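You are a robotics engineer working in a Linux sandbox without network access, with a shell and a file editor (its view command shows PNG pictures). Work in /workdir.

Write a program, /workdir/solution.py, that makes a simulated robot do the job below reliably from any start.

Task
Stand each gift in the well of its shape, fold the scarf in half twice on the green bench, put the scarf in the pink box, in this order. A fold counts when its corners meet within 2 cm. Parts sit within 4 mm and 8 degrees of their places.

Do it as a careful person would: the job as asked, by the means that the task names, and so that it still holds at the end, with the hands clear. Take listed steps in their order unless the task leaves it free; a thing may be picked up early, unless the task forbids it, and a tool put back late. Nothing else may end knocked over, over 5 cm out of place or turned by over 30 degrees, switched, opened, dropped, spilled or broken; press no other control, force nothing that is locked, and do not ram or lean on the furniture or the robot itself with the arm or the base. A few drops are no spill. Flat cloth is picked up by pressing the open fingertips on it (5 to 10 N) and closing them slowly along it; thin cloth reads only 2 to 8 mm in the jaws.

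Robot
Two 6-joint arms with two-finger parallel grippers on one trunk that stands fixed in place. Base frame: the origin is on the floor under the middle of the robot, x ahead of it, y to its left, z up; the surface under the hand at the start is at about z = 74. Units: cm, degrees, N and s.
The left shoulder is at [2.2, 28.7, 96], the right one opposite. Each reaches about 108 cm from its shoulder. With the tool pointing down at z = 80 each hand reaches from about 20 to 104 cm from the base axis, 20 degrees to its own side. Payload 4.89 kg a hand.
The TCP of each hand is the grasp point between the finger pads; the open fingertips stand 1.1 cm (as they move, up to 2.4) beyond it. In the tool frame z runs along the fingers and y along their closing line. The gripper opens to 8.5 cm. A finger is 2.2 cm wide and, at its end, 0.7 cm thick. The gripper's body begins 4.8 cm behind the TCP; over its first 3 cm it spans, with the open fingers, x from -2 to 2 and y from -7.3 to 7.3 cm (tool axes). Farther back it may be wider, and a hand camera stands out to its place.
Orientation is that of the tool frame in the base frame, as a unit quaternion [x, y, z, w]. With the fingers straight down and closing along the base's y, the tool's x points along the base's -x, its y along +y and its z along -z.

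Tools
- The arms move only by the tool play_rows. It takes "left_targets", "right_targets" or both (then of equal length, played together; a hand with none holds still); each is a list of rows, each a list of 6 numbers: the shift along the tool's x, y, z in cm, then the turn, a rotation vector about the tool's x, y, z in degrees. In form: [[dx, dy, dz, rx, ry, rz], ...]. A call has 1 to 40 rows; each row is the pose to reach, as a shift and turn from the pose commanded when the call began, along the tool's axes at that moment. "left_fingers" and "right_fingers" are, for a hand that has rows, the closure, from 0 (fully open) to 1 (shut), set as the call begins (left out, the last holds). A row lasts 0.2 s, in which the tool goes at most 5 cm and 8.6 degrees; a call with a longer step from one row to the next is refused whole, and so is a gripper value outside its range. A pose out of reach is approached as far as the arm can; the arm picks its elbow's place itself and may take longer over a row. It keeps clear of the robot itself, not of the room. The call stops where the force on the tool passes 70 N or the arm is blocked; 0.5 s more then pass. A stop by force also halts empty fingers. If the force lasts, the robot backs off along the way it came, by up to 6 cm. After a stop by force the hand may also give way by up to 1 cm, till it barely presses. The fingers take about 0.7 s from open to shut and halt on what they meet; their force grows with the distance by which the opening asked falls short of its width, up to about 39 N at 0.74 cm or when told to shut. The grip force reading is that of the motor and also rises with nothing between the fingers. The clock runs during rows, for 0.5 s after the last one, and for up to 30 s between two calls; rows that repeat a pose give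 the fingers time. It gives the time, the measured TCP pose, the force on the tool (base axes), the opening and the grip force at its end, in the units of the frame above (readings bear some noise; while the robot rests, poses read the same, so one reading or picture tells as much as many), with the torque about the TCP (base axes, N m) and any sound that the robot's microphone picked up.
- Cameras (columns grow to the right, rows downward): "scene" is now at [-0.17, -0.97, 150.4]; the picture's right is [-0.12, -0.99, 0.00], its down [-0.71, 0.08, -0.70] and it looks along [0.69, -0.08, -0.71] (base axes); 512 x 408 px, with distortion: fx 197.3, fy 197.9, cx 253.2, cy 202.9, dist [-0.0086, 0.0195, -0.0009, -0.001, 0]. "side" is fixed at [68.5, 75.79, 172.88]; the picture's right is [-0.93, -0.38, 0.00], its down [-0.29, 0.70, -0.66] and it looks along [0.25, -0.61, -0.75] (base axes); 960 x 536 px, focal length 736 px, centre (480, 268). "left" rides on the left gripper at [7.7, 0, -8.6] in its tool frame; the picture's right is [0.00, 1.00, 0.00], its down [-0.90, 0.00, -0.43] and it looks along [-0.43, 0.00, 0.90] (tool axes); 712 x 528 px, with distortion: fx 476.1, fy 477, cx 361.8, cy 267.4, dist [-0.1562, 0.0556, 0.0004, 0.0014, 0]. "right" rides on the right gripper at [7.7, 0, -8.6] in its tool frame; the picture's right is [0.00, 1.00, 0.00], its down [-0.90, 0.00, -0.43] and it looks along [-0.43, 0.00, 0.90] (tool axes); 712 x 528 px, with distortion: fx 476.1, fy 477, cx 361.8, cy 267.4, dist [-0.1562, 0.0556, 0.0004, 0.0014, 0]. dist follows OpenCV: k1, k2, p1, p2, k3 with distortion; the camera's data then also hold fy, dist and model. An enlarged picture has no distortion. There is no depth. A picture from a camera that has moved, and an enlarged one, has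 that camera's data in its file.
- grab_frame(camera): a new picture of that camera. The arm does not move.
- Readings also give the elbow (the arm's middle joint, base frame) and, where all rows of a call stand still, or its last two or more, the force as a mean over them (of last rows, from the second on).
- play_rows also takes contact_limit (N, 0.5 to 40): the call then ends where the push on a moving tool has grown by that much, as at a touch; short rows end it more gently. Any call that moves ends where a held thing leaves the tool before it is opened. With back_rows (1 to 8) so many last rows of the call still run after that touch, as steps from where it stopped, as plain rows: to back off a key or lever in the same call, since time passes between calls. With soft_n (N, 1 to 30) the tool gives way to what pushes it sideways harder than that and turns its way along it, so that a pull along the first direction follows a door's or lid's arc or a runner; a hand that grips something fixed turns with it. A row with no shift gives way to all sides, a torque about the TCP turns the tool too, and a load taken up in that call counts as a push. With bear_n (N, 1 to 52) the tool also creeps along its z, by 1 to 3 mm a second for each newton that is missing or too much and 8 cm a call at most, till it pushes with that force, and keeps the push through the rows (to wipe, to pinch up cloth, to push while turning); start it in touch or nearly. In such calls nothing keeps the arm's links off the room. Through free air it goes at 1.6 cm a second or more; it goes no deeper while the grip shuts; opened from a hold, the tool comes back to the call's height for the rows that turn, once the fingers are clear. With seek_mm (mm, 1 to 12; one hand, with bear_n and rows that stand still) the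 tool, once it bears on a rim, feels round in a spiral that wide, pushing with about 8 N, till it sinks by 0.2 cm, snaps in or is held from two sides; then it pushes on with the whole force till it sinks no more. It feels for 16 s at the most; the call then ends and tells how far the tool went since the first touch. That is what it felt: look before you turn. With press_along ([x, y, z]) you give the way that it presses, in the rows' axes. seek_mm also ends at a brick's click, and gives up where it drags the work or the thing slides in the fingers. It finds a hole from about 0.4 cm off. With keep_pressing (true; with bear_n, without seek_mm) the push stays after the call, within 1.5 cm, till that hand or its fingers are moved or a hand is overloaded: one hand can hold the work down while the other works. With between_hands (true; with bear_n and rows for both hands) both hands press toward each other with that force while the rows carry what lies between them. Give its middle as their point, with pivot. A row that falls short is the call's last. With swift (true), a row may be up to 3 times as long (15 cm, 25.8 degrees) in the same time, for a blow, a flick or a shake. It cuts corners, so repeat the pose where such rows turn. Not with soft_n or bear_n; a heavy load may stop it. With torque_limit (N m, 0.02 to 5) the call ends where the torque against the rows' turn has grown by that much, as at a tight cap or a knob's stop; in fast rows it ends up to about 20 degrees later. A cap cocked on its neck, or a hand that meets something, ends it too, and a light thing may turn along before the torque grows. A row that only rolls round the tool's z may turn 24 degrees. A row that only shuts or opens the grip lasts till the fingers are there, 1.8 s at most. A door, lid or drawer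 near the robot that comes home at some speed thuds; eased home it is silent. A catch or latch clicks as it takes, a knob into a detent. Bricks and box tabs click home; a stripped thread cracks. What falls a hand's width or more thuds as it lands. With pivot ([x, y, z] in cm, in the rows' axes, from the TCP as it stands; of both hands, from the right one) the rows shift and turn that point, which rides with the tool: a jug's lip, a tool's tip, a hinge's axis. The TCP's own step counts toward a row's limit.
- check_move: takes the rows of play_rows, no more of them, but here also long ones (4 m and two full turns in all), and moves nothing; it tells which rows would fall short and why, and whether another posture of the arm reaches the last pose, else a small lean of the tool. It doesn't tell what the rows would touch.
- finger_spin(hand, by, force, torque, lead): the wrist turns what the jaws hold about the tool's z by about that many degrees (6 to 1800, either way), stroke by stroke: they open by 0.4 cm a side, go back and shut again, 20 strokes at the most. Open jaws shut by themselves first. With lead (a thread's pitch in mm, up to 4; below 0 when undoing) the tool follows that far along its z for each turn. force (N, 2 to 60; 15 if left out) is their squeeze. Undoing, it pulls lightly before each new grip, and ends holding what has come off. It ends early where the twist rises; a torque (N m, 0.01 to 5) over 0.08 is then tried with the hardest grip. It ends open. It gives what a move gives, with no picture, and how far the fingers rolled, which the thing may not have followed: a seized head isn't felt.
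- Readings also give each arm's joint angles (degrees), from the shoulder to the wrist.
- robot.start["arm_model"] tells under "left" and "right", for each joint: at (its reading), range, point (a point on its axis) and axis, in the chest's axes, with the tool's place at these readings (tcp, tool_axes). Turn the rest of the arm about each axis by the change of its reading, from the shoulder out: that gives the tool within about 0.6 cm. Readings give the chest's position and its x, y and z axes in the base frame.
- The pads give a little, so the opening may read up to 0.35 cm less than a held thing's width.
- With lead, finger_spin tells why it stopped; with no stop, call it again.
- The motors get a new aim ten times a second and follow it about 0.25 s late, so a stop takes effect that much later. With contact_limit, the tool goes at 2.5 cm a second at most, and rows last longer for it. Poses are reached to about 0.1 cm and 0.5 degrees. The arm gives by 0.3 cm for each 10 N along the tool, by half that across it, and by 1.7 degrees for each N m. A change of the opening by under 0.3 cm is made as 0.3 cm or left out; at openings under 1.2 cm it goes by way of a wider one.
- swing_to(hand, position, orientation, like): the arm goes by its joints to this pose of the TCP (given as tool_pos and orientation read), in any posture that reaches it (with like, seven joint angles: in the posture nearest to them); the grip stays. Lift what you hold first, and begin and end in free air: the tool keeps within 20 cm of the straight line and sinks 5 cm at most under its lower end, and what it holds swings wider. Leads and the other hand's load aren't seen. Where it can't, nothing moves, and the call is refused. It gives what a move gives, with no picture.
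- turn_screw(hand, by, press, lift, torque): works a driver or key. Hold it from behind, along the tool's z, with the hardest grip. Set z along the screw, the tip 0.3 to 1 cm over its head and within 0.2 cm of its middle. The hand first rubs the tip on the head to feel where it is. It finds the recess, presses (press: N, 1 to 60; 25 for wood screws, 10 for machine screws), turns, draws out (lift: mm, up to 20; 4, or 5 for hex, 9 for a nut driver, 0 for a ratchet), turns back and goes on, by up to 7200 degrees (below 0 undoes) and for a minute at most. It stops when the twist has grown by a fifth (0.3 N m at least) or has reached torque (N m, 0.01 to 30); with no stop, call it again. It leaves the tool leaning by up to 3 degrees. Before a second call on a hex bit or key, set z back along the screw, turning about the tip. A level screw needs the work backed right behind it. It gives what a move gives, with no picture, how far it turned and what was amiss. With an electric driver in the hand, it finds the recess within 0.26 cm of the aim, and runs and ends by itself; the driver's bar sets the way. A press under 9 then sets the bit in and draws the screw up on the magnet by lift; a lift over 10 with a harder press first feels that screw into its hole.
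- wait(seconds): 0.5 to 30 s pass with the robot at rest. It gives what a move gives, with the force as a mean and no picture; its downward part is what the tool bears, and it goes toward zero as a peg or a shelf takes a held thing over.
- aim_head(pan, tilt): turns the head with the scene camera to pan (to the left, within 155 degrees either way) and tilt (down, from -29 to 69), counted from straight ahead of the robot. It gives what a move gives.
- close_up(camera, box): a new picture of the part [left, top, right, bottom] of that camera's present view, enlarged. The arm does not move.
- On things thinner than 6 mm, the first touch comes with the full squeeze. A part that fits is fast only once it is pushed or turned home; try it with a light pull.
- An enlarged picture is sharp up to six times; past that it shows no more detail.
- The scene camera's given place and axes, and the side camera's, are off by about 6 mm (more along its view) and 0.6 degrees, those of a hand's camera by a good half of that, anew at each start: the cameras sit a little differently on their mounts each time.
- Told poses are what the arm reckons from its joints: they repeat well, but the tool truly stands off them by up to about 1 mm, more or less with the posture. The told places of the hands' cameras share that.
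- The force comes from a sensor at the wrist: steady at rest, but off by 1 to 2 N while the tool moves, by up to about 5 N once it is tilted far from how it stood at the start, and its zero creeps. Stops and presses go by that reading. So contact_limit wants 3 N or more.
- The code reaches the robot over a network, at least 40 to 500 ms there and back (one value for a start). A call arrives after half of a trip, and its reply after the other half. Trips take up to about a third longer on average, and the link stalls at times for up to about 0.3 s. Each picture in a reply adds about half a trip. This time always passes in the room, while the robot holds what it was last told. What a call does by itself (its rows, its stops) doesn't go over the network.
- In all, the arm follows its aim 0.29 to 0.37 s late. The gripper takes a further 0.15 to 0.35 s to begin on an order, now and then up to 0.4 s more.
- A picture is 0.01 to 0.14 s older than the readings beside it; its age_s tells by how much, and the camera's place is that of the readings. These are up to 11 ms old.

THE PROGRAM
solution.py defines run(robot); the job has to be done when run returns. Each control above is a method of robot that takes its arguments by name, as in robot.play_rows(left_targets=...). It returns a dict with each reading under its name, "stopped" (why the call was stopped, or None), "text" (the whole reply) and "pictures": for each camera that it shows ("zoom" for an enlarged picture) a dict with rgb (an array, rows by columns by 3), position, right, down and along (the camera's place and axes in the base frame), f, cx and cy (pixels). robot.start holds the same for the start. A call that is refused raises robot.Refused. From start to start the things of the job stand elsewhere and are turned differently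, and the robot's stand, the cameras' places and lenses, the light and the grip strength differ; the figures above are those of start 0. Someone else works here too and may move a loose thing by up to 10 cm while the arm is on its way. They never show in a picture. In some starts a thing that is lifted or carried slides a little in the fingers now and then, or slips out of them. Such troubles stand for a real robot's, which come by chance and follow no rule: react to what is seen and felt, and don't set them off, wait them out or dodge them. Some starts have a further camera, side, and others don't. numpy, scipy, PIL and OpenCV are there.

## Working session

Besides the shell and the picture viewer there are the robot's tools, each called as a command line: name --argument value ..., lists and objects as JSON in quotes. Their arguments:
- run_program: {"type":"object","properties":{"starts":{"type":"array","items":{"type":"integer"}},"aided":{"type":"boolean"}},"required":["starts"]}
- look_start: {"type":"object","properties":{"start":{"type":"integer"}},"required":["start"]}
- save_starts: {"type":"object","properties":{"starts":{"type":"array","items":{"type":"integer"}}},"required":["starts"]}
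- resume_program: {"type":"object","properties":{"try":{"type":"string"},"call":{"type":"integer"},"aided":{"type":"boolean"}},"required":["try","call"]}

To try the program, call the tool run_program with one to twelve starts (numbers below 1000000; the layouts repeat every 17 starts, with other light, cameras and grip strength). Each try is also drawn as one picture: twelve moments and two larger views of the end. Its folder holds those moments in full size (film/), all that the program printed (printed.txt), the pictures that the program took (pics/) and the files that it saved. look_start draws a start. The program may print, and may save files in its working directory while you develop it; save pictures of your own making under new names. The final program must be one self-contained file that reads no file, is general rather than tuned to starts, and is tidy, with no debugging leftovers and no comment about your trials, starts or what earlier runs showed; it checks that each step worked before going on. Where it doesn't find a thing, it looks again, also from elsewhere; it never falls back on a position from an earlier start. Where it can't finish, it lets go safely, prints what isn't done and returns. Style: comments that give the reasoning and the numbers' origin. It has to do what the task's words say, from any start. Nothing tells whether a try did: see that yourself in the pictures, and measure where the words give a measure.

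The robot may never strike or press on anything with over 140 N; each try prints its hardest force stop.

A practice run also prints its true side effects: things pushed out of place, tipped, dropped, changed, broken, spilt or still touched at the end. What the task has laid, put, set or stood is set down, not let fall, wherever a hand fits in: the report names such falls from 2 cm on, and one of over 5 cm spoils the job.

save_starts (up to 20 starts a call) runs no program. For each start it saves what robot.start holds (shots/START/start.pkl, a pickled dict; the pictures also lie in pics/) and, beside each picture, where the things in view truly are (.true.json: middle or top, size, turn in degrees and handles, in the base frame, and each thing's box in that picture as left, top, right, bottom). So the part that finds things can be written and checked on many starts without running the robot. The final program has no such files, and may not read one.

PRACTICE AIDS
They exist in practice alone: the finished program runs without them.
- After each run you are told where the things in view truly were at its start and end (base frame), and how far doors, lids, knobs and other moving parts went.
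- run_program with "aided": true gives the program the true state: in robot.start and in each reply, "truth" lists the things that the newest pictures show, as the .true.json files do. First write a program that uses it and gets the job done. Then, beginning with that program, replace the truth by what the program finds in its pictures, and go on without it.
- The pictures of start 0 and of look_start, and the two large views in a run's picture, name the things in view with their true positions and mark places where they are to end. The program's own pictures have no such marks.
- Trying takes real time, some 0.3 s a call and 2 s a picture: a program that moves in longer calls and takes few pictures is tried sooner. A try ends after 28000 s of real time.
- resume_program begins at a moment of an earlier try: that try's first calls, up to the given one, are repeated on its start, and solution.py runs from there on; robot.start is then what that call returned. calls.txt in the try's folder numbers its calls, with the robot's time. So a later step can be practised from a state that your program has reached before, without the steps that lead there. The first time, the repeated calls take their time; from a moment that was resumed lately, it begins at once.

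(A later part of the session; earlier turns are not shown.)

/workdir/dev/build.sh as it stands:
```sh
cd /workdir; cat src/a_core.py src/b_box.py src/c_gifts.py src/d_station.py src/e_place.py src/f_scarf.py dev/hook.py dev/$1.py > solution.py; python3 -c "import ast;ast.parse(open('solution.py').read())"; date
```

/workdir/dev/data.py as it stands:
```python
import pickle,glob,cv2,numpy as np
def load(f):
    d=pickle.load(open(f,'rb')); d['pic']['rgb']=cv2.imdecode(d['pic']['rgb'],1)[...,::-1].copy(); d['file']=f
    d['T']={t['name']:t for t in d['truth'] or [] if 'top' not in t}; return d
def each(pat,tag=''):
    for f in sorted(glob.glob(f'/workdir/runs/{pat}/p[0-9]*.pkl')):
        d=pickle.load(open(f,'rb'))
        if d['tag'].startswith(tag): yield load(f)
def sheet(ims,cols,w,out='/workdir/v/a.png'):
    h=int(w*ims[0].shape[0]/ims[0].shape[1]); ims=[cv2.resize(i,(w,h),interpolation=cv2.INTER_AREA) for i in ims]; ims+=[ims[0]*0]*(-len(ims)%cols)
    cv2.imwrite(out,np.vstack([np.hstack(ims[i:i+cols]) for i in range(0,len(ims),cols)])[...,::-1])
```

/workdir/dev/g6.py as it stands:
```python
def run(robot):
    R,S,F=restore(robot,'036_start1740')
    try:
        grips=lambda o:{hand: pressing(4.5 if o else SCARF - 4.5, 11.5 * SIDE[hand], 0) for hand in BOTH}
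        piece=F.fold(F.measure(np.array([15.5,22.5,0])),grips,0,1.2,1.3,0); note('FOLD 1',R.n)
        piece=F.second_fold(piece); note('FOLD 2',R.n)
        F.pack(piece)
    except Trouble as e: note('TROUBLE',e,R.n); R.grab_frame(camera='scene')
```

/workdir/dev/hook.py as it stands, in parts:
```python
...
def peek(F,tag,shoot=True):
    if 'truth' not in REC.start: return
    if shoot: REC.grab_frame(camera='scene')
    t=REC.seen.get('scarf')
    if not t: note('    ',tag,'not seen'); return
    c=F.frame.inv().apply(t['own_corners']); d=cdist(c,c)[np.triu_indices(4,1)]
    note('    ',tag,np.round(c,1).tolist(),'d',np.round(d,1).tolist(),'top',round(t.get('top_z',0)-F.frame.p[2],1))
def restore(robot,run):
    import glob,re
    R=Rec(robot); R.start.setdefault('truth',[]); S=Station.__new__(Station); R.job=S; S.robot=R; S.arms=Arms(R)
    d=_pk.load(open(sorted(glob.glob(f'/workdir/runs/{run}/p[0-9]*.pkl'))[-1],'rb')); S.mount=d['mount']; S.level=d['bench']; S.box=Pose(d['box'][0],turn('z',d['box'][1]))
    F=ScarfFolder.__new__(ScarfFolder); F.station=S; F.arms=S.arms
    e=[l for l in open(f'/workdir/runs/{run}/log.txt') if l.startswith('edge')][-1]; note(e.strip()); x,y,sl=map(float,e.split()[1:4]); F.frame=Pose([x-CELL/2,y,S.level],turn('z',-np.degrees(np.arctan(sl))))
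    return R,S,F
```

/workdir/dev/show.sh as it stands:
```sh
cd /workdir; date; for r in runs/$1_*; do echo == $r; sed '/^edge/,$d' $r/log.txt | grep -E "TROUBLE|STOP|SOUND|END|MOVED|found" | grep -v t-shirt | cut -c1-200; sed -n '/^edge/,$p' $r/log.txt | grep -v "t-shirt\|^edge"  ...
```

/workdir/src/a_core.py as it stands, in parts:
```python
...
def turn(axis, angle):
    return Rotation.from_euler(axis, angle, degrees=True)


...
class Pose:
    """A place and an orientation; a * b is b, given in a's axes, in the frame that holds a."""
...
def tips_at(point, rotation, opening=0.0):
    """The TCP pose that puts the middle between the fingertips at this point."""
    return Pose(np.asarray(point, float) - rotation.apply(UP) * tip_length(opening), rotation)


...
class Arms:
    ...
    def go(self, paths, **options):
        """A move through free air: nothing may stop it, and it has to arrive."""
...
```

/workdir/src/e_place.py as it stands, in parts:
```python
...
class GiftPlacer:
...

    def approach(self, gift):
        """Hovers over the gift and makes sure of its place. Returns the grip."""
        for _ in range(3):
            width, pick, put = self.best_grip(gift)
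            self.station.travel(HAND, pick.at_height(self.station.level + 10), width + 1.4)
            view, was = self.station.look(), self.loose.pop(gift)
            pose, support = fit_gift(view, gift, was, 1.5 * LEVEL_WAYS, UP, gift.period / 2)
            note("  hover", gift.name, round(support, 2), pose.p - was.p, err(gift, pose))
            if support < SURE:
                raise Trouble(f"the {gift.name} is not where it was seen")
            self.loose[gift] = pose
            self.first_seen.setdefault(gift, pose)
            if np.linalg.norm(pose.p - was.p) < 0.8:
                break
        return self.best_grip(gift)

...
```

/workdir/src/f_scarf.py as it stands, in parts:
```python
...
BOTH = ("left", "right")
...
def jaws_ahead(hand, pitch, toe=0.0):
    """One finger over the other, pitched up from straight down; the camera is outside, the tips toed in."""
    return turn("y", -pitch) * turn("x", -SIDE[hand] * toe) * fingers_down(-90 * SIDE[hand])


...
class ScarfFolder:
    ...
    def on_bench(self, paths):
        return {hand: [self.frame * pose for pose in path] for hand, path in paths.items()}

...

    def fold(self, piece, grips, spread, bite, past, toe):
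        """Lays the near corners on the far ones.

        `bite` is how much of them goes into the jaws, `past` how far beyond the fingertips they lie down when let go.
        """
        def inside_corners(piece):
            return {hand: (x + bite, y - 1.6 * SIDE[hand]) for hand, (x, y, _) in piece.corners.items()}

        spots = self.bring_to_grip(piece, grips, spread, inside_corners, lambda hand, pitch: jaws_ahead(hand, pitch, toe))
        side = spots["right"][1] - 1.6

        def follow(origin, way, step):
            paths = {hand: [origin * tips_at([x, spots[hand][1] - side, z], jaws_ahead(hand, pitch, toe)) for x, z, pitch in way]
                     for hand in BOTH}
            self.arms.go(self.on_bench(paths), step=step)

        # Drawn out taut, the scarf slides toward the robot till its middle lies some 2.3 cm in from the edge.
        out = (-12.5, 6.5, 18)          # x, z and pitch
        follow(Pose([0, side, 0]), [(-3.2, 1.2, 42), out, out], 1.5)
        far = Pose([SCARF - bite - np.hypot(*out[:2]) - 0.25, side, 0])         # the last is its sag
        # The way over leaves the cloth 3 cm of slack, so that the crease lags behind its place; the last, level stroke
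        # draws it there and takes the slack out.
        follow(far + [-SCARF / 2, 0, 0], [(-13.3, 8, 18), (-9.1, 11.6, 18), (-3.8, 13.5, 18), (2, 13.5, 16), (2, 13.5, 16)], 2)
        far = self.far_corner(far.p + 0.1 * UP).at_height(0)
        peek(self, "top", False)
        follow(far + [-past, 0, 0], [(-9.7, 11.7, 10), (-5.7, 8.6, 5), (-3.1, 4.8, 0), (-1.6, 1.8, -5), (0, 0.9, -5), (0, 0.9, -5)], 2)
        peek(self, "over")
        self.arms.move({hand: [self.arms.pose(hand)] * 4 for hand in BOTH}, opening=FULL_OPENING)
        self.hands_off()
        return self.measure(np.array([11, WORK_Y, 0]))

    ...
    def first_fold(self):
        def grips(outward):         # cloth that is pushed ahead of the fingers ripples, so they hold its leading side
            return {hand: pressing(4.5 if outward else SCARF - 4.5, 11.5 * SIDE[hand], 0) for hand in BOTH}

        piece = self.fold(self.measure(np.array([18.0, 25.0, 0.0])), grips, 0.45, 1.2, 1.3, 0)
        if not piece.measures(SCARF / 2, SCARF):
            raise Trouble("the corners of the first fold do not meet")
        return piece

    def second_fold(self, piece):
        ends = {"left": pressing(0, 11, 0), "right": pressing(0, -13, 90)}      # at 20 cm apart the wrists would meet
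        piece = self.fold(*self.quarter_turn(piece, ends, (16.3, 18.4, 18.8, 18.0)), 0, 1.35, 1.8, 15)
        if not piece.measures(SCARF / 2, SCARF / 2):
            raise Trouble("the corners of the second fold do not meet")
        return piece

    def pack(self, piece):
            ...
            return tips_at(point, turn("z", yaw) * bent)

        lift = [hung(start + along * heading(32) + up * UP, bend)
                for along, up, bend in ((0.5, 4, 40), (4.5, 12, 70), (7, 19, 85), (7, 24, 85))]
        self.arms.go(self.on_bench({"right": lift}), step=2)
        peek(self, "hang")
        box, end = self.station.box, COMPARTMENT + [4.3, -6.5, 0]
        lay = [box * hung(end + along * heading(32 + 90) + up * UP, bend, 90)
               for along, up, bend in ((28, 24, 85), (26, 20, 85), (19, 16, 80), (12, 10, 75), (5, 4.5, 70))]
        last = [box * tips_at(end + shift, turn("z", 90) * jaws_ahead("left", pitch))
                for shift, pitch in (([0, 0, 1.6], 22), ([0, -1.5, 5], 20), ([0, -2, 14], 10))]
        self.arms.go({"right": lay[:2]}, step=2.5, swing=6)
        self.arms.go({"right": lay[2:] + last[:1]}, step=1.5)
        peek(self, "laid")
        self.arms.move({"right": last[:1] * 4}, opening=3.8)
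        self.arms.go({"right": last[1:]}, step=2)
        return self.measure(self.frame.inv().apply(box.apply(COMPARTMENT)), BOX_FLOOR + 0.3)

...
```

View /workdir/v/a.png

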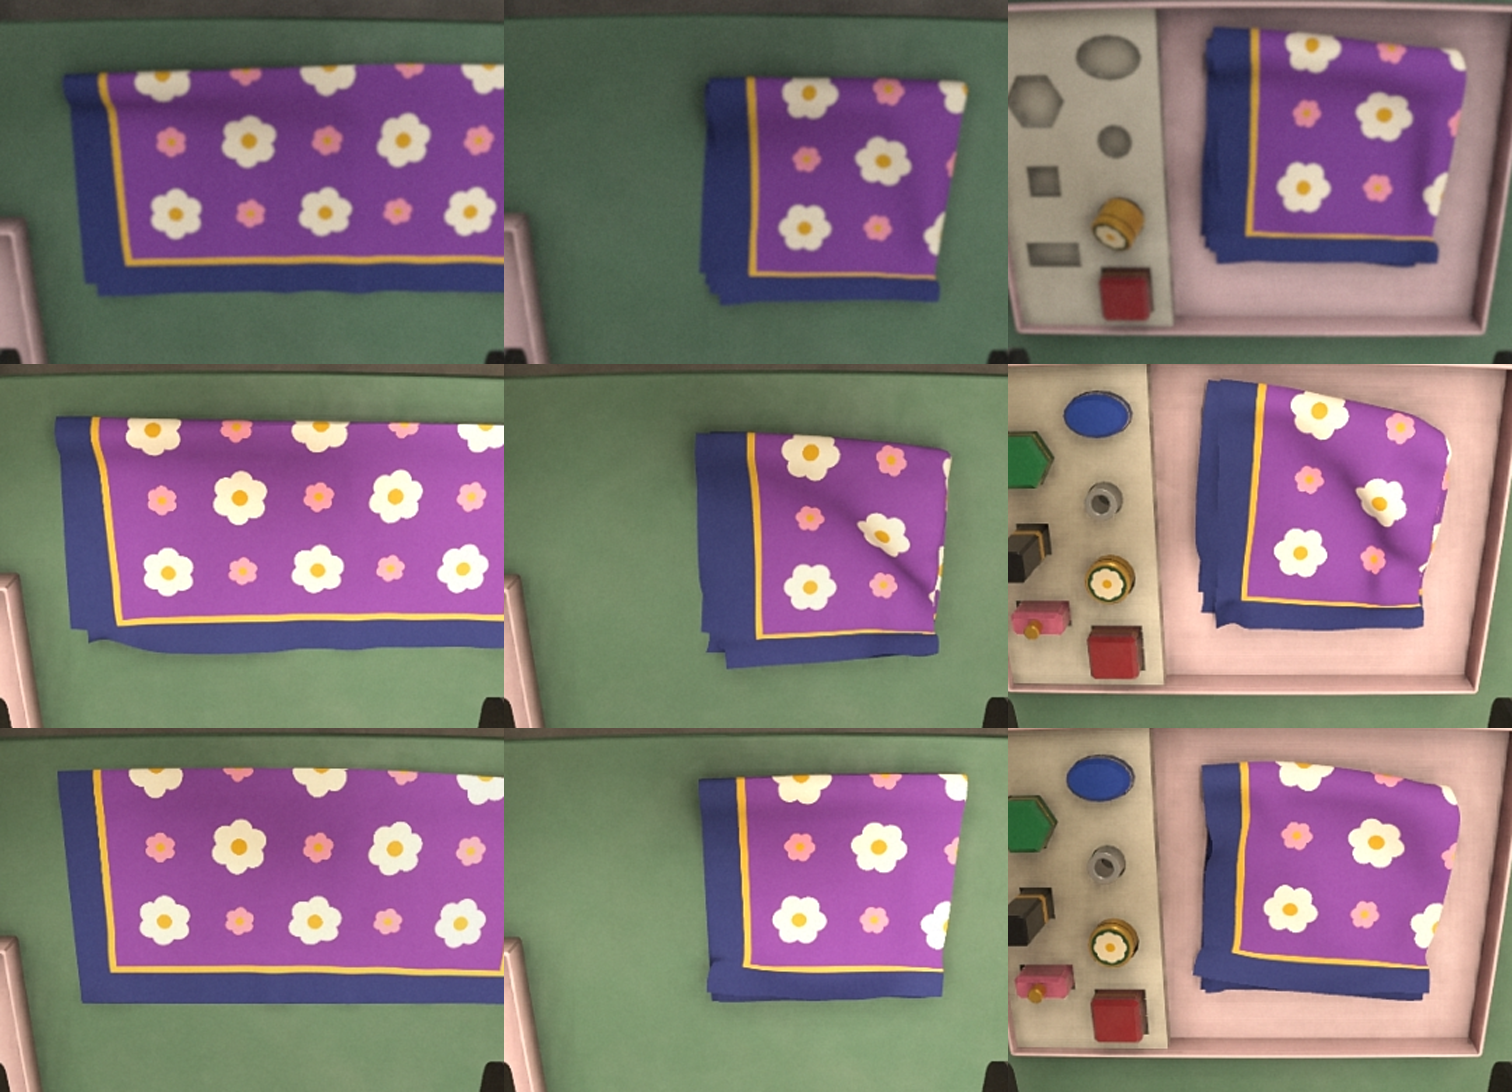

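```bash
cd /workdir; head -3 runs/039_start1740/calls.txt; wc -l runs/039_start1740/calls.txt; python3 - <<'E'
import pickle,glob
for f in sorted(glob.glob(f'runs/039_start1740/p[0-9]*.pkl')):
    d=pickle.load(open(f,'rb')); print(f,d['call'],d['tag'],d['last']['clock'],d['last']['right_tool_pos'],d['last']['left_tool_pos'])
E
sed -n '285,302p' runs/039_start1740/calls.txt
```

```text
1 2.8 s play_rows
2 5.6 s play_rows
3 6.8 s aim_head
344 runs/039_start1740/calls.txt
runs/039_start1740/p000.pkl 5 measure <module> _run_code 328.2 [62.94, 12.3, 112.32] [48.04, 48.01, 101.91]
runs/039_start1740/p001.pkl 11 measure <module> _run_code 330.9 [70.9, 5.71, 113.61] [48.06, 48.0, 101.91]
runs/039_start1740/p002.pkl 18 peek take_hem bring_to_grip fold <module> 345.9 [60.44, 1.09, 74.68] [60.46, 33.62, 74.67]
runs/039_start1740/p003.pkl 20 peek take_hem bring_to_grip fold <module> 347.7 [60.19, 1.06, 75.93] [59.85, 33.64, 75.94]
runs/039_start1740/p004.pkl 22 peek take_hem bring_to_grip fold <module> 349.7 [59.52, 1.11, 75.76] [59.3, 33.53, 75.79]
runs/039_start1740/p005.pkl 25 far_corner fold <module> _run_code 356.0 [66.45, 1.1, 89.73] [66.46, 33.7, 89.8]
runs/039_start1740/p006.pkl 27 peek fold <module> _run_code _run_module_as_main 359.6 [81.06, 0.62, 77.26] [81.45, 33.17, 77.24]
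runs/039_start1740/p007.pkl 33 measure fold <module> 372.5 [65.6, 12.29, 111.24] [48.05, 48.0, 101.91]
runs/039_start1740/p008.pkl 46 measure quarter_turn second_fold 401.2 [65.72, 12.26, 112.26] [48.06, 47.95, 102.22]
runs/039_start1740/p009.pkl 53 peek take_hem bring_to_grip fold second_fold 416.6 [60.53, 9.13, 74.7] [60.53, 24.87, 74.72]
runs/039_start1740/p010.pkl 55 peek take_hem bring_to_grip fold second_fold 418.4 [60.42, 9.07, 75.84] [60.05, 24.9, 75.86]
runs/039_start1740/p011.pkl 57 peek take_hem bring_to_grip fold second_fold 420.4 [59.82, 9.07, 75.76] [59.47, 24.88, 75.75]
runs/039_start1740/p012.pkl 60 far_corner fold second_fold <module> 426.7 [66.2, 9.17, 89.78] [66.3, 24.81, 89.64]
runs/039_start1740/p013.pkl 62 peek fold second_fold <module> _run_code 430.5 [80.34, 10.02, 77.2] [79.9, 25.84, 77.23]
runs/039_start1740/p014.pkl 68 measure fold second_fold 443.4 [65.57, 12.28, 111.22] [48.0, 47.93, 101.97]
runs/039_start1740/p015.pkl 80 measure quarter_turn pack 473.1 [63.73, 12.39, 111.22] [48.03, 47.89, 102.09]
runs/039_start1740/p016.pkl 92 measure line_up bring_to_grip pack 500.0 [61.53, 12.25, 111.23] [48.11, 47.97, 102.06]
runs/039_start1740/p017.pkl 98 peek take_hem bring_to_grip pack <module> 511.1 [60.48, 11.98, 74.7] [48.1, 47.97, 102.06]
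runs/039_start1740/p018.pkl 100 peek take_hem bring_to_grip pack <module> 512.9 [60.44, 11.99, 75.96] [48.11, 47.97, 102.07]
runs/039_start1740/p019.pkl 102 peek take_hem bring_to_grip pack <module> 514.9 [60.38, 11.88, 76.0] [48.1, 47.97, 102.07]
runs/039_start1740/p020.pkl 104 peek pack <module> _run_code _run_module_as_main 518.9 [67.52, 16.66, 100.15] [48.1, 47.97, 102.07]
runs/039_start1740/p021.pkl 107 peek pack <module> _run_code _run_module_as_main 529.1 [93.41, -24.87, 78.28] [48.09, 48.0, 102.06]
runs/039_start1740/p022.pkl 113 measure pack <module> 537.5 [81.08, -22.52, 111.59] [47.98, 47.98, 101.95]
285 418.4 s play_rows
286 418.6 s grab_frame
287 420.4 s play_rows
288 420.6 s grab_frame
289 423.5 s play_rows
290 426.7 s play_rows
291 426.8 s grab_frame
292 430.5 s play_rows
293 430.6 s grab_frame
294 433.5 s play_rows
295 435.5 s play_rows
296 439.4 s play_rows
297 439.5 s check_move
298 443.4 s play_rows
299 443.5 s grab_frame
300 447.4 s play_rows
301 450.8 s play_rows
302 452.5 s play_rows
```

```bash
cd /workdir; cat > dev/g8.py <<'E'
def run(robot):
    R,S,F=restore(robot,'039_start1740'); A=F.arms
    far=Pose([19.46-0.03,14.22,0],turn('z',1.8)); dy={'right':1.6,'left':31.03-1.6-13.31}
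    def follow(way,step,**k):
        A.go(F.on_bench({h:[far*tips_at([x,dy[h],z],jaws_ahead(h,p,15)) for x,z,p in way] for h in BOTH}),step=step,**k)
    def pk(t):
        R.grab_frame(camera='right'); peek(F,t,False)
    past=1.6
    follow([(x-past,z,p) for x,z,p in [(-9.7, 11.7, 10), (-5.7, 8.6, 5), (-3.1, 4.8, 0), (-1.6, 2.2, -5), (0, 1.4, -5), (0, 1.4, -5)]],2); pk('over')
    follow([(-past,1.4,-5)]*3,2,opening=1.6); pk('open 1.6')
    follow([(-past+1.0,1.4,-5)]*3,2,opening=3.6); pk('open 3.6')
    follow([(-past+3.0,1.5,-5)]*3,1,opening=5); pk('sweep')
    follow([(-past+4.5,2.2,-5),(-past+4.5,4,-5)],1); pk('off')
E
sh dev/build.sh g8
```

```text
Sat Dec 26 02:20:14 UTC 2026
```

resume_program --try "039_start1740" --call 290 --aided true

```text
start 1740: the program crashed; ended at 437 s after 9 calls; force stops 0; side effects: none; picture: runs/040_start1740/film.png
truly, at the start (base frame, cm): ring box middle [65.3, -10.7, 75.5], turned 174.0 degrees; scent bottle middle [70.2, -31.9, 76.2], turned -101.0 degrees; pill box middle [67.3, 0.8, 75.2], turned -22.0 degrees; lipstick case middle [85.9, -52.0, 77.2], turned -56.0 degrees; scarf ring middle [71.1, -17.8, 75.2], turned -174.0 degrees; brooch box middle [69.2, -24.6, 75.4], turned -159.0 degrees; locket box middle [71.6, -12.8, 75.3], turned 158.0 degrees; scarf middle [90.9, 19.1, 74.1], its own corners [[72.3, 35.9, 74.0], [73.5, 0.8, 74.0], [109.5, 2.0, 74.0], [108.3, 37.4, 74.0]], 100% lying open; green bench top [97.7, -17.5, 74.0], turned -90.0 degrees; pink box top [89.0, -17.5, 74.4], turned -90.0 degrees; pink box middle [89.0, -23.5, 75.5], turned -90.0 degrees; folded teal t-shirt middle [83.6, 62.9, 79.2], turned -91.0 degrees; folded teal t-shirt middle [84.4, 62.3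, 77.1], turned -89.0 degrees; folded teal t-shirt middle [84.2, 62.7, 75.0], turned -89.0 degrees
truly, at the end (base frame, cm): ring box middle [97.6, -33.0, 76.7], turned 180.0 degrees; scent bottle middle [94.7, -38.2, 77.3], turned -90.0 degrees; pill box middle [91.8, -32.9, 76.4], turned -22.0 degrees; lipstick case middle [89.0, -38.3, 78.4], turned -90.0 degrees; scarf ring middle [86.1, -32.9, 76.4], turned -174.0 degrees; brooch box middle [83.2, -38.2, 76.5], turned -90.0 degrees; locket box middle [80.3, -32.8, 76.5], turned -91.0 degrees; scarf middle [73.9, 17.4, 74.4], its own corners [[82.2, 9.1, 74.2], [82.9, 9.7, 74.9], [82.1, 8.9, 75.9], [82.1, 9.1, 74.0]], 25% lying open; green bench top [97.7, -17.5, 74.0], turned -90.0 degrees; pink box top [89.0, -17.6, 74.4], turned -90.0 degrees; folded teal t-shirt middle [84.4, 62.3, 77.1], turned -89.0 degrees; folded teal t-shirt middle [84.2, 62.7, 75.0], turned -89.0 degrees; folded teal t-shirt middle [83.6, 62.9, 79.2], turned -91.0 degrees; pink box middle [89.0, -23.6, 75.5], turned -90.0 degrees
Traceback (most recent call last):
  File "solution.py", line 1186, in run
    follow([(-past+4.5,2.2,-5),(-past+4.5,4,-5)],1); pk('off')
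    ~~~~~~^^^^^^^^^^^^^^^^^^^^^^^^^^^^^^^^^^^^^^^^^
  File "solution.py", line 1178, in follow
    A.go(F.on_bench({h:[far*tips_at([x,dy[h],z],jaws_ahead(h,p,15)) for x,z,p in way] for h in BOTH}),step=step,**k)
    ~~~~^^^^^^^^^^^^^^^^^^^^^^^^^^^^^^^^^^^^^^^^^^^^^^^^^^^^^^^^^^^^^^^^^^^^^^^^^^^^^^^^^^^^^^^^^^^^^^^^^^^^^^^^^^^^
  File "solution.py", line 146, in go
    raise Trouble(f"the {hand} hand did not get to {np.round(path[-1].p)}")
<run_path>.Trouble: the right hand did not get to [85. 10. 80.]
```

```bash
cd /workdir; sh dev/show.sh 040; python3 - <<'E'
exec(open('dev/data.py').read())
sheet([d['pic']['rgb'][150:450,150:560] for d in each('040*')],3,500)
E
```

```text
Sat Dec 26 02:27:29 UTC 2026
== runs/040_start1740
     over [[19.7, 14.4, 0.3], [17.9, 14.7, 2.7], [17.9, 14.1, 2.8], [19.5, 14.3, 0.0]] d [3.0, 3.1, 0.4, 0.6, 3.2, 3.2] top 3.1
     open 1.6 [[19.6, 14.4, 0.4], [18.6, 14.9, 2.8], [18.3, 14.3, 3.0], [19.5, 14.3, 0.0]] d [2.6, 2.9, 0.4, 0.7, 3.0, 3.2] top 3.0
     open 3.6 [[19.6, 14.3, 0.2], [20.3, 14.9, 0.9], [19.5, 14.1, 1.9], [19.5, 14.3, 0.0]] d [1.2, 1.7, 0.2, 1.5, 1.3, 1.9] top 2.2
     sweep [[19.6, 14.3, 0.2], [20.3, 14.9, 0.9], [19.5, 14.1, 1.9], [19.5, 14.3, 0.0]] d [1.2, 1.7, 0.2, 1.5, 1.3, 1.9] top 2.2
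```

View /workdir/v/a.png

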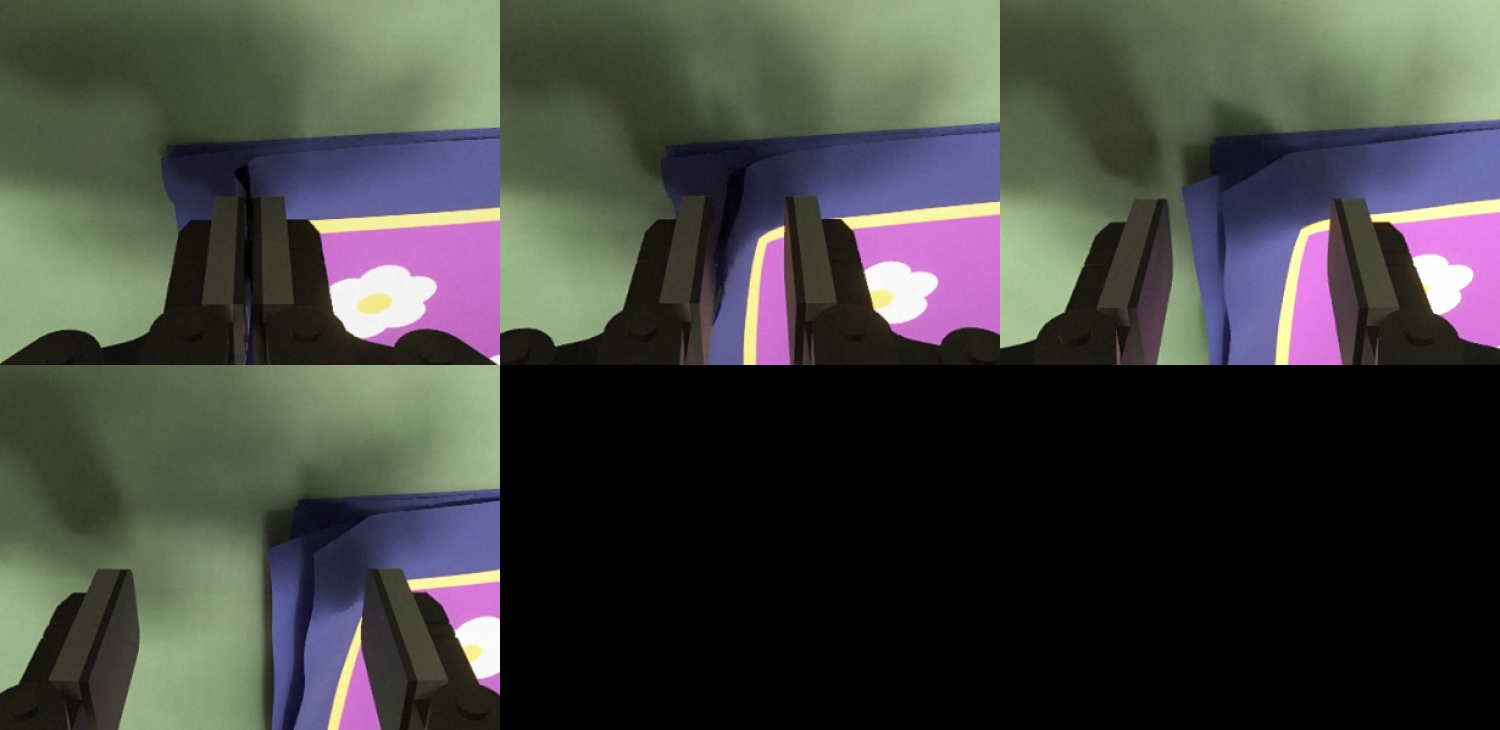

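```bash
cd /workdir; cat > dev/g8.py <<'E'
def run(robot):
    R,S,F=restore(robot,'039_start1740'); A=F.arms
    far=Pose([19.46-0.03,14.22,0],turn('z',1.8)); dy={'right':1.6,'left':31.03-1.6-13.31}
    def follow(way,step,**k):
        A.go(F.on_bench({h:[far*tips_at([x,dy[h],z],jaws_ahead(h,p,15)) for x,z,p in way] for h in BOTH}),step=step,**k)
    def pk(t):
        R.grab_frame(camera='right'); peek(F,t,False)
    past=1.9
    follow([(x-past,z,p) for x,z,p in [(-9.7, 11.7, 5), (-5.5, 9.0, 0), (-2.6, 6.0, -5), (-1.1, 4.2, -8), (0, 3.2, -8), (0, 3.2, -8)]],2); pk('over')
    follow([(-past,3.2,-8)]*4,2,opening=8.5); pk('open')
E
sh dev/build.sh g8
```

```text
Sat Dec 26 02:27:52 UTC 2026
```

resume_program --try "039_start1740" --call 290 --aided true

```text
start 1740: the program ran to its end; ended at 433 s after 4 calls; force stops 0; side effects: none; picture: runs/041_start1740/film.png
truly, at the start (base frame, cm): ring box middle [65.3, -10.7, 75.5], turned 174.0 degrees; scent bottle middle [70.2, -31.9, 76.2], turned -101.0 degrees; pill box middle [67.3, 0.8, 75.2], turned -22.0 degrees; lipstick case middle [85.9, -52.0, 77.2], turned -56.0 degrees; scarf ring middle [71.1, -17.8, 75.2], turned -174.0 degrees; brooch box middle [69.2, -24.6, 75.4], turned -159.0 degrees; locket box middle [71.6, -12.8, 75.3], turned 158.0 degrees; scarf middle [90.9, 19.1, 74.1], its own corners [[72.3, 35.9, 74.0], [73.5, 0.8, 74.0], [109.5, 2.0, 74.0], [108.3, 37.4, 74.0]], 100% lying open; green bench top [97.7, -17.5, 74.0], turned -90.0 degrees; pink box top [89.0, -17.5, 74.4], turned -90.0 degrees; pink box middle [89.0, -23.5, 75.5], turned -90.0 degrees; folded teal t-shirt middle [83.6, 62.9, 79.2], turned -91.0 degrees; folded teal t-shirt middle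 [84.4, 62.3, 77.1], turned -89.0 degrees; folded teal t-shirt middle [84.2, 62.7, 75.0], turned -89.0 degrees
truly, at the end (base frame, cm): ring box middle [97.6, -33.0, 76.7], turned 180.0 degrees; scent bottle middle [94.7, -38.2, 77.3], turned -90.0 degrees; pill box middle [91.8, -32.9, 76.4], turned -22.0 degrees; lipstick case middle [89.0, -38.3, 78.4], turned -90.0 degrees; scarf ring middle [86.1, -32.9, 76.4], turned -174.0 degrees; brooch box middle [83.2, -38.2, 76.5], turned -90.0 degrees; locket box middle [80.3, -32.8, 76.5], turned -91.0 degrees; scarf middle [73.9, 17.4, 74.3], its own corners [[82.2, 9.2, 74.0], [83.3, 9.8, 74.0], [83.0, 9.1, 74.1], [82.1, 9.1, 74.0]], 25% lying open; green bench top [97.7, -17.5, 74.0], turned -90.0 degrees; pink box top [89.0, -17.6, 74.4], turned -90.0 degrees; folded teal t-shirt middle [84.4, 62.3, 77.1], turned -89.0 degrees; folded teal t-shirt middle [84.2, 62.7, 75.0], turned -89.0 degrees; pink box middle [89.0, -23.6, 75.5], turned -90.0 degrees
```

```bash
cd /workdir; sh dev/show.sh 041; python3 - <<'E'
exec(open('dev/data.py').read())
sheet([d['pic']['rgb'][100:450,100:660] for d in each('041*')],2,600)
E
```

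```text
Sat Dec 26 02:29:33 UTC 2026
== runs/041_start1740
     over [[19.6, 14.4, 0.4], [17.6, 14.8, 4.5], [17.6, 14.1, 4.6], [19.5, 14.3, 0.0]] d [4.6, 4.7, 0.4, 0.7, 4.9, 5.0] top 4.8
     open [[19.6, 14.4, 0.0], [20.7, 15.0, 0.0], [20.4, 14.3, 0.1], [19.5, 14.3, 0.0]] d [1.3, 0.8, 0.1, 0.8, 1.4, 0.9] top 1.9
```

View /workdir/v/a.png

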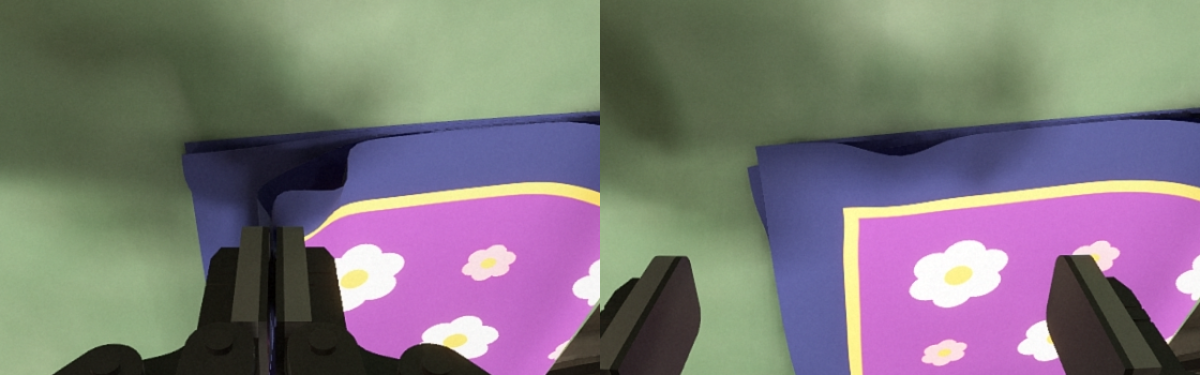

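```bash
cd /workdir; sed -i 's/past=1.9/past=2.6/; s/(-1.1, 4.2, -8), (0, 3.2, -8), (0, 3.2, -8)/(-1.0, 3.9, -8), (0, 2.7, -8), (0, 2.7, -8)/; s/(-past,3.2,-8)/(-past,2.7,-8)/; s/(-9.7, 11.7, 5), (-5.5, 9.0, 0), (-2.6, 6.0, -5)/(-9.0, 11.7, 5), (-5.0, 9.0, 0), (-2.3, 6.0, -5)/' dev/g8.py; sh dev/build.sh g8
```

```text
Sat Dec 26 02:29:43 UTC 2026
```

resume_program --try "039_start1740" --call 290 --aided true

```text
start 1740: the program ran to its end; ended at 433 s after 4 calls; force stops 0; side effects: none; picture: runs/042_start1740/film.png
truly, at the start (base frame, cm): ring box middle [65.3, -10.7, 75.5], turned 174.0 degrees; scent bottle middle [70.2, -31.9, 76.2], turned -101.0 degrees; pill box middle [67.3, 0.8, 75.2], turned -22.0 degrees; lipstick case middle [85.9, -52.0, 77.2], turned -56.0 degrees; scarf ring middle [71.1, -17.8, 75.2], turned -174.0 degrees; brooch box middle [69.2, -24.6, 75.4], turned -159.0 degrees; locket box middle [71.6, -12.8, 75.3], turned 158.0 degrees; scarf middle [90.9, 19.1, 74.1], its own corners [[72.3, 35.9, 74.0], [73.5, 0.8, 74.0], [109.5, 2.0, 74.0], [108.3, 37.4, 74.0]], 100% lying open; green bench top [97.7, -17.5, 74.0], turned -90.0 degrees; pink box top [89.0, -17.5, 74.4], turned -90.0 degrees; pink box middle [89.0, -23.5, 75.5], turned -90.0 degrees; folded teal t-shirt middle [83.6, 62.9, 79.2], turned -91.0 degrees; folded teal t-shirt middle [84.4, 62.3, 77.1], turned -89.0 degrees; folded teal t-shirt middle [84.2, 62.7, 75.0], turned -89.0 degrees
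truly, at the end (base frame, cm): ring box middle [97.6, -33.0, 76.7], turned 180.0 degrees; scent bottle middle [94.7, -38.2, 77.3], turned -90.0 degrees; pill box middle [91.8, -32.9, 76.4], turned -22.0 degrees; lipstick case middle [89.0, -38.3, 78.4], turned -90.0 degrees; scarf ring middle [86.1, -32.9, 76.4], turned -174.0 degrees; brooch box middle [83.2, -38.2, 76.5], turned -90.0 degrees; locket box middle [80.3, -32.8, 76.5], turned -91.0 degrees; scarf middle [73.5, 17.4, 74.3], its own corners [[82.2, 9.2, 74.2], [82.4, 9.8, 74.2], [82.0, 9.0, 74.9], [82.1, 9.1, 74.0]], 25% lying open; green bench top [97.7, -17.5, 74.0], turned -90.0 degrees; pink box top [89.0, -17.6, 74.4], turned -90.0 degrees; folded teal t-shirt middle [84.4, 62.3, 77.1], turned -89.0 degrees; folded teal t-shirt middle [84.2, 62.7, 75.0], turned -89.0 degrees; pink box middle [89.0, -23.6, 75.5], turned -90.0 degrees
```

```bash
cd /workdir; sh dev/show.sh 042
```

```text
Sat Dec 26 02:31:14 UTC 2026
== runs/042_start1740
     over [[19.7, 14.4, 0.3], [17.0, 14.7, 4.0], [17.0, 14.1, 4.1], [19.5, 14.3, 0.0]] d [4.6, 4.7, 0.4, 0.6, 4.7, 4.8] top 4.3
     open [[19.6, 14.4, 0.2], [19.8, 15.0, 0.2], [19.4, 14.2, 0.9], [19.5, 14.3, 0.0]] d [0.6, 0.8, 0.2, 1.1, 0.8, 0.9] top 2.0
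```

```bash
cd /workdir; python3 - <<'E'
s=open('src/f_scarf.py').read()
s=s.replace('''    def fold(self, piece, grips, spread, bite, past, toe):
        """Lays the near corners on the far ones.

        `bite` is how much of them goes into the jaws, `past` how far beyond the fingertips they lie down when let go.
        """''','''    def fold(self, piece, grips, spread, bite, toe):
        """Lays the near corners on the far ones. `bite` is how much of them goes into the jaws."""''')
s=s.replace('''        follow(far + [-past, 0, 0], [(-9.7, 11.7, 10), (-5.7, 8.6, 5), (-3.1, 4.8, 0), (-1.6, 1.8, -5), (0, 0.9, -5), (0, 0.9, -5)], 2)''',
'''        # Held closer to the bench, the corners would be bent round the fingertips and stay curled. From here the last
        # 4 cm of cloth lean over and lie down flat, as far beyond the fingertips as these are high.
        end = (-2.8, 3.1, -8)
        follow(far, [(-11.6, 11.7, 5), (-7.6, 9, 0), (-5, 6, -5), (-3.8, 4.2, -8), end, end], 2)''')
s=s.replace('''so that the crease lags behind its place; the last, level stroke
        # draws it there and takes the slack out.''','''so that the crease lags behind its place till the last stroke.''')
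s=s.replace("grips, 0.45, 1.2, 1.3, 0)","grips, 0.45, 1.2, 0)").replace("0, 1.35, 1.8, 15)","0, 1.35, 15)")
s=s.replace("(([0, 0, 1.6], 22), ([0, -1.5, 5], 20)","(([0, 0, 2.4], 22), ([0, -1.5, 6], 20)").replace("opening=3.8)","opening=5)").replace("(5, 4.5, 70))]","(5, 5.2, 70))]")
open('src/f_scarf.py','w').write(s)
exec(open('dev/data.py').read())
L=list(each('036_start1735','approach'))
print(L[2]['T']['pill box']); print(L[2]['T']['ring box'])
import json
print([t for t in json.load(open(glob.glob('shots/0/*side*.true.json')[0] if glob.glob('shots/0/*side*.true.json') else glob.glob('shots/*/pics/*.true.json')[0])) if 'lip' in t['name']])
ims=[]
for d in each('036_start1740',''):
    if d['tag'].startswith('approach'): ims.append(d['pic']['rgb'][60:400,170:560])
sheet(ims+[L[2]['pic']['rgb'][60:400,170:560]],3,480)
E
```

```text
{'name': 'pill box', 'centre': [87.0, -27.9, 77.0], 'size': [3.2, 3.2, 2.4], 'yaw': 108.0, 'tilt': 33, 'foot_top_z': [74.8, 79.2]}
{'name': 'ring box', 'centre': [92.7, -27.8, 76.7], 'size': [3.6, 3.6, 3.0], 'yaw': -180.0, 'tilt': 0, 'foot_top_z': [75.2, 78.2]}Traceback (most recent call last):
  File "<stdin>", line 22, in <module>
TypeError: string indices must be integers, not 'str'
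```

View /workdir/v/a.png

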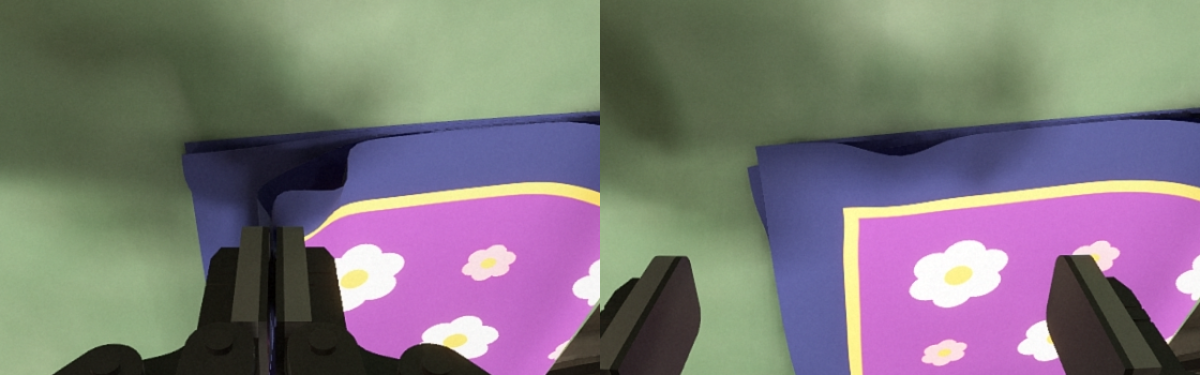

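```bash
cd /workdir; python3 - <<'E'
exec(open('dev/data.py').read())
L=list(each('036_start1735','approach'))
ims=[]
for d in each('036_start1740',''):
    if d['tag'].startswith('approach'): ims.append(d['pic']['rgb'][60:400,170:560])
sheet(ims+[L[2]['pic']['rgb'][60:400,170:560]],3,480)
E
```

```text
(no output)
```

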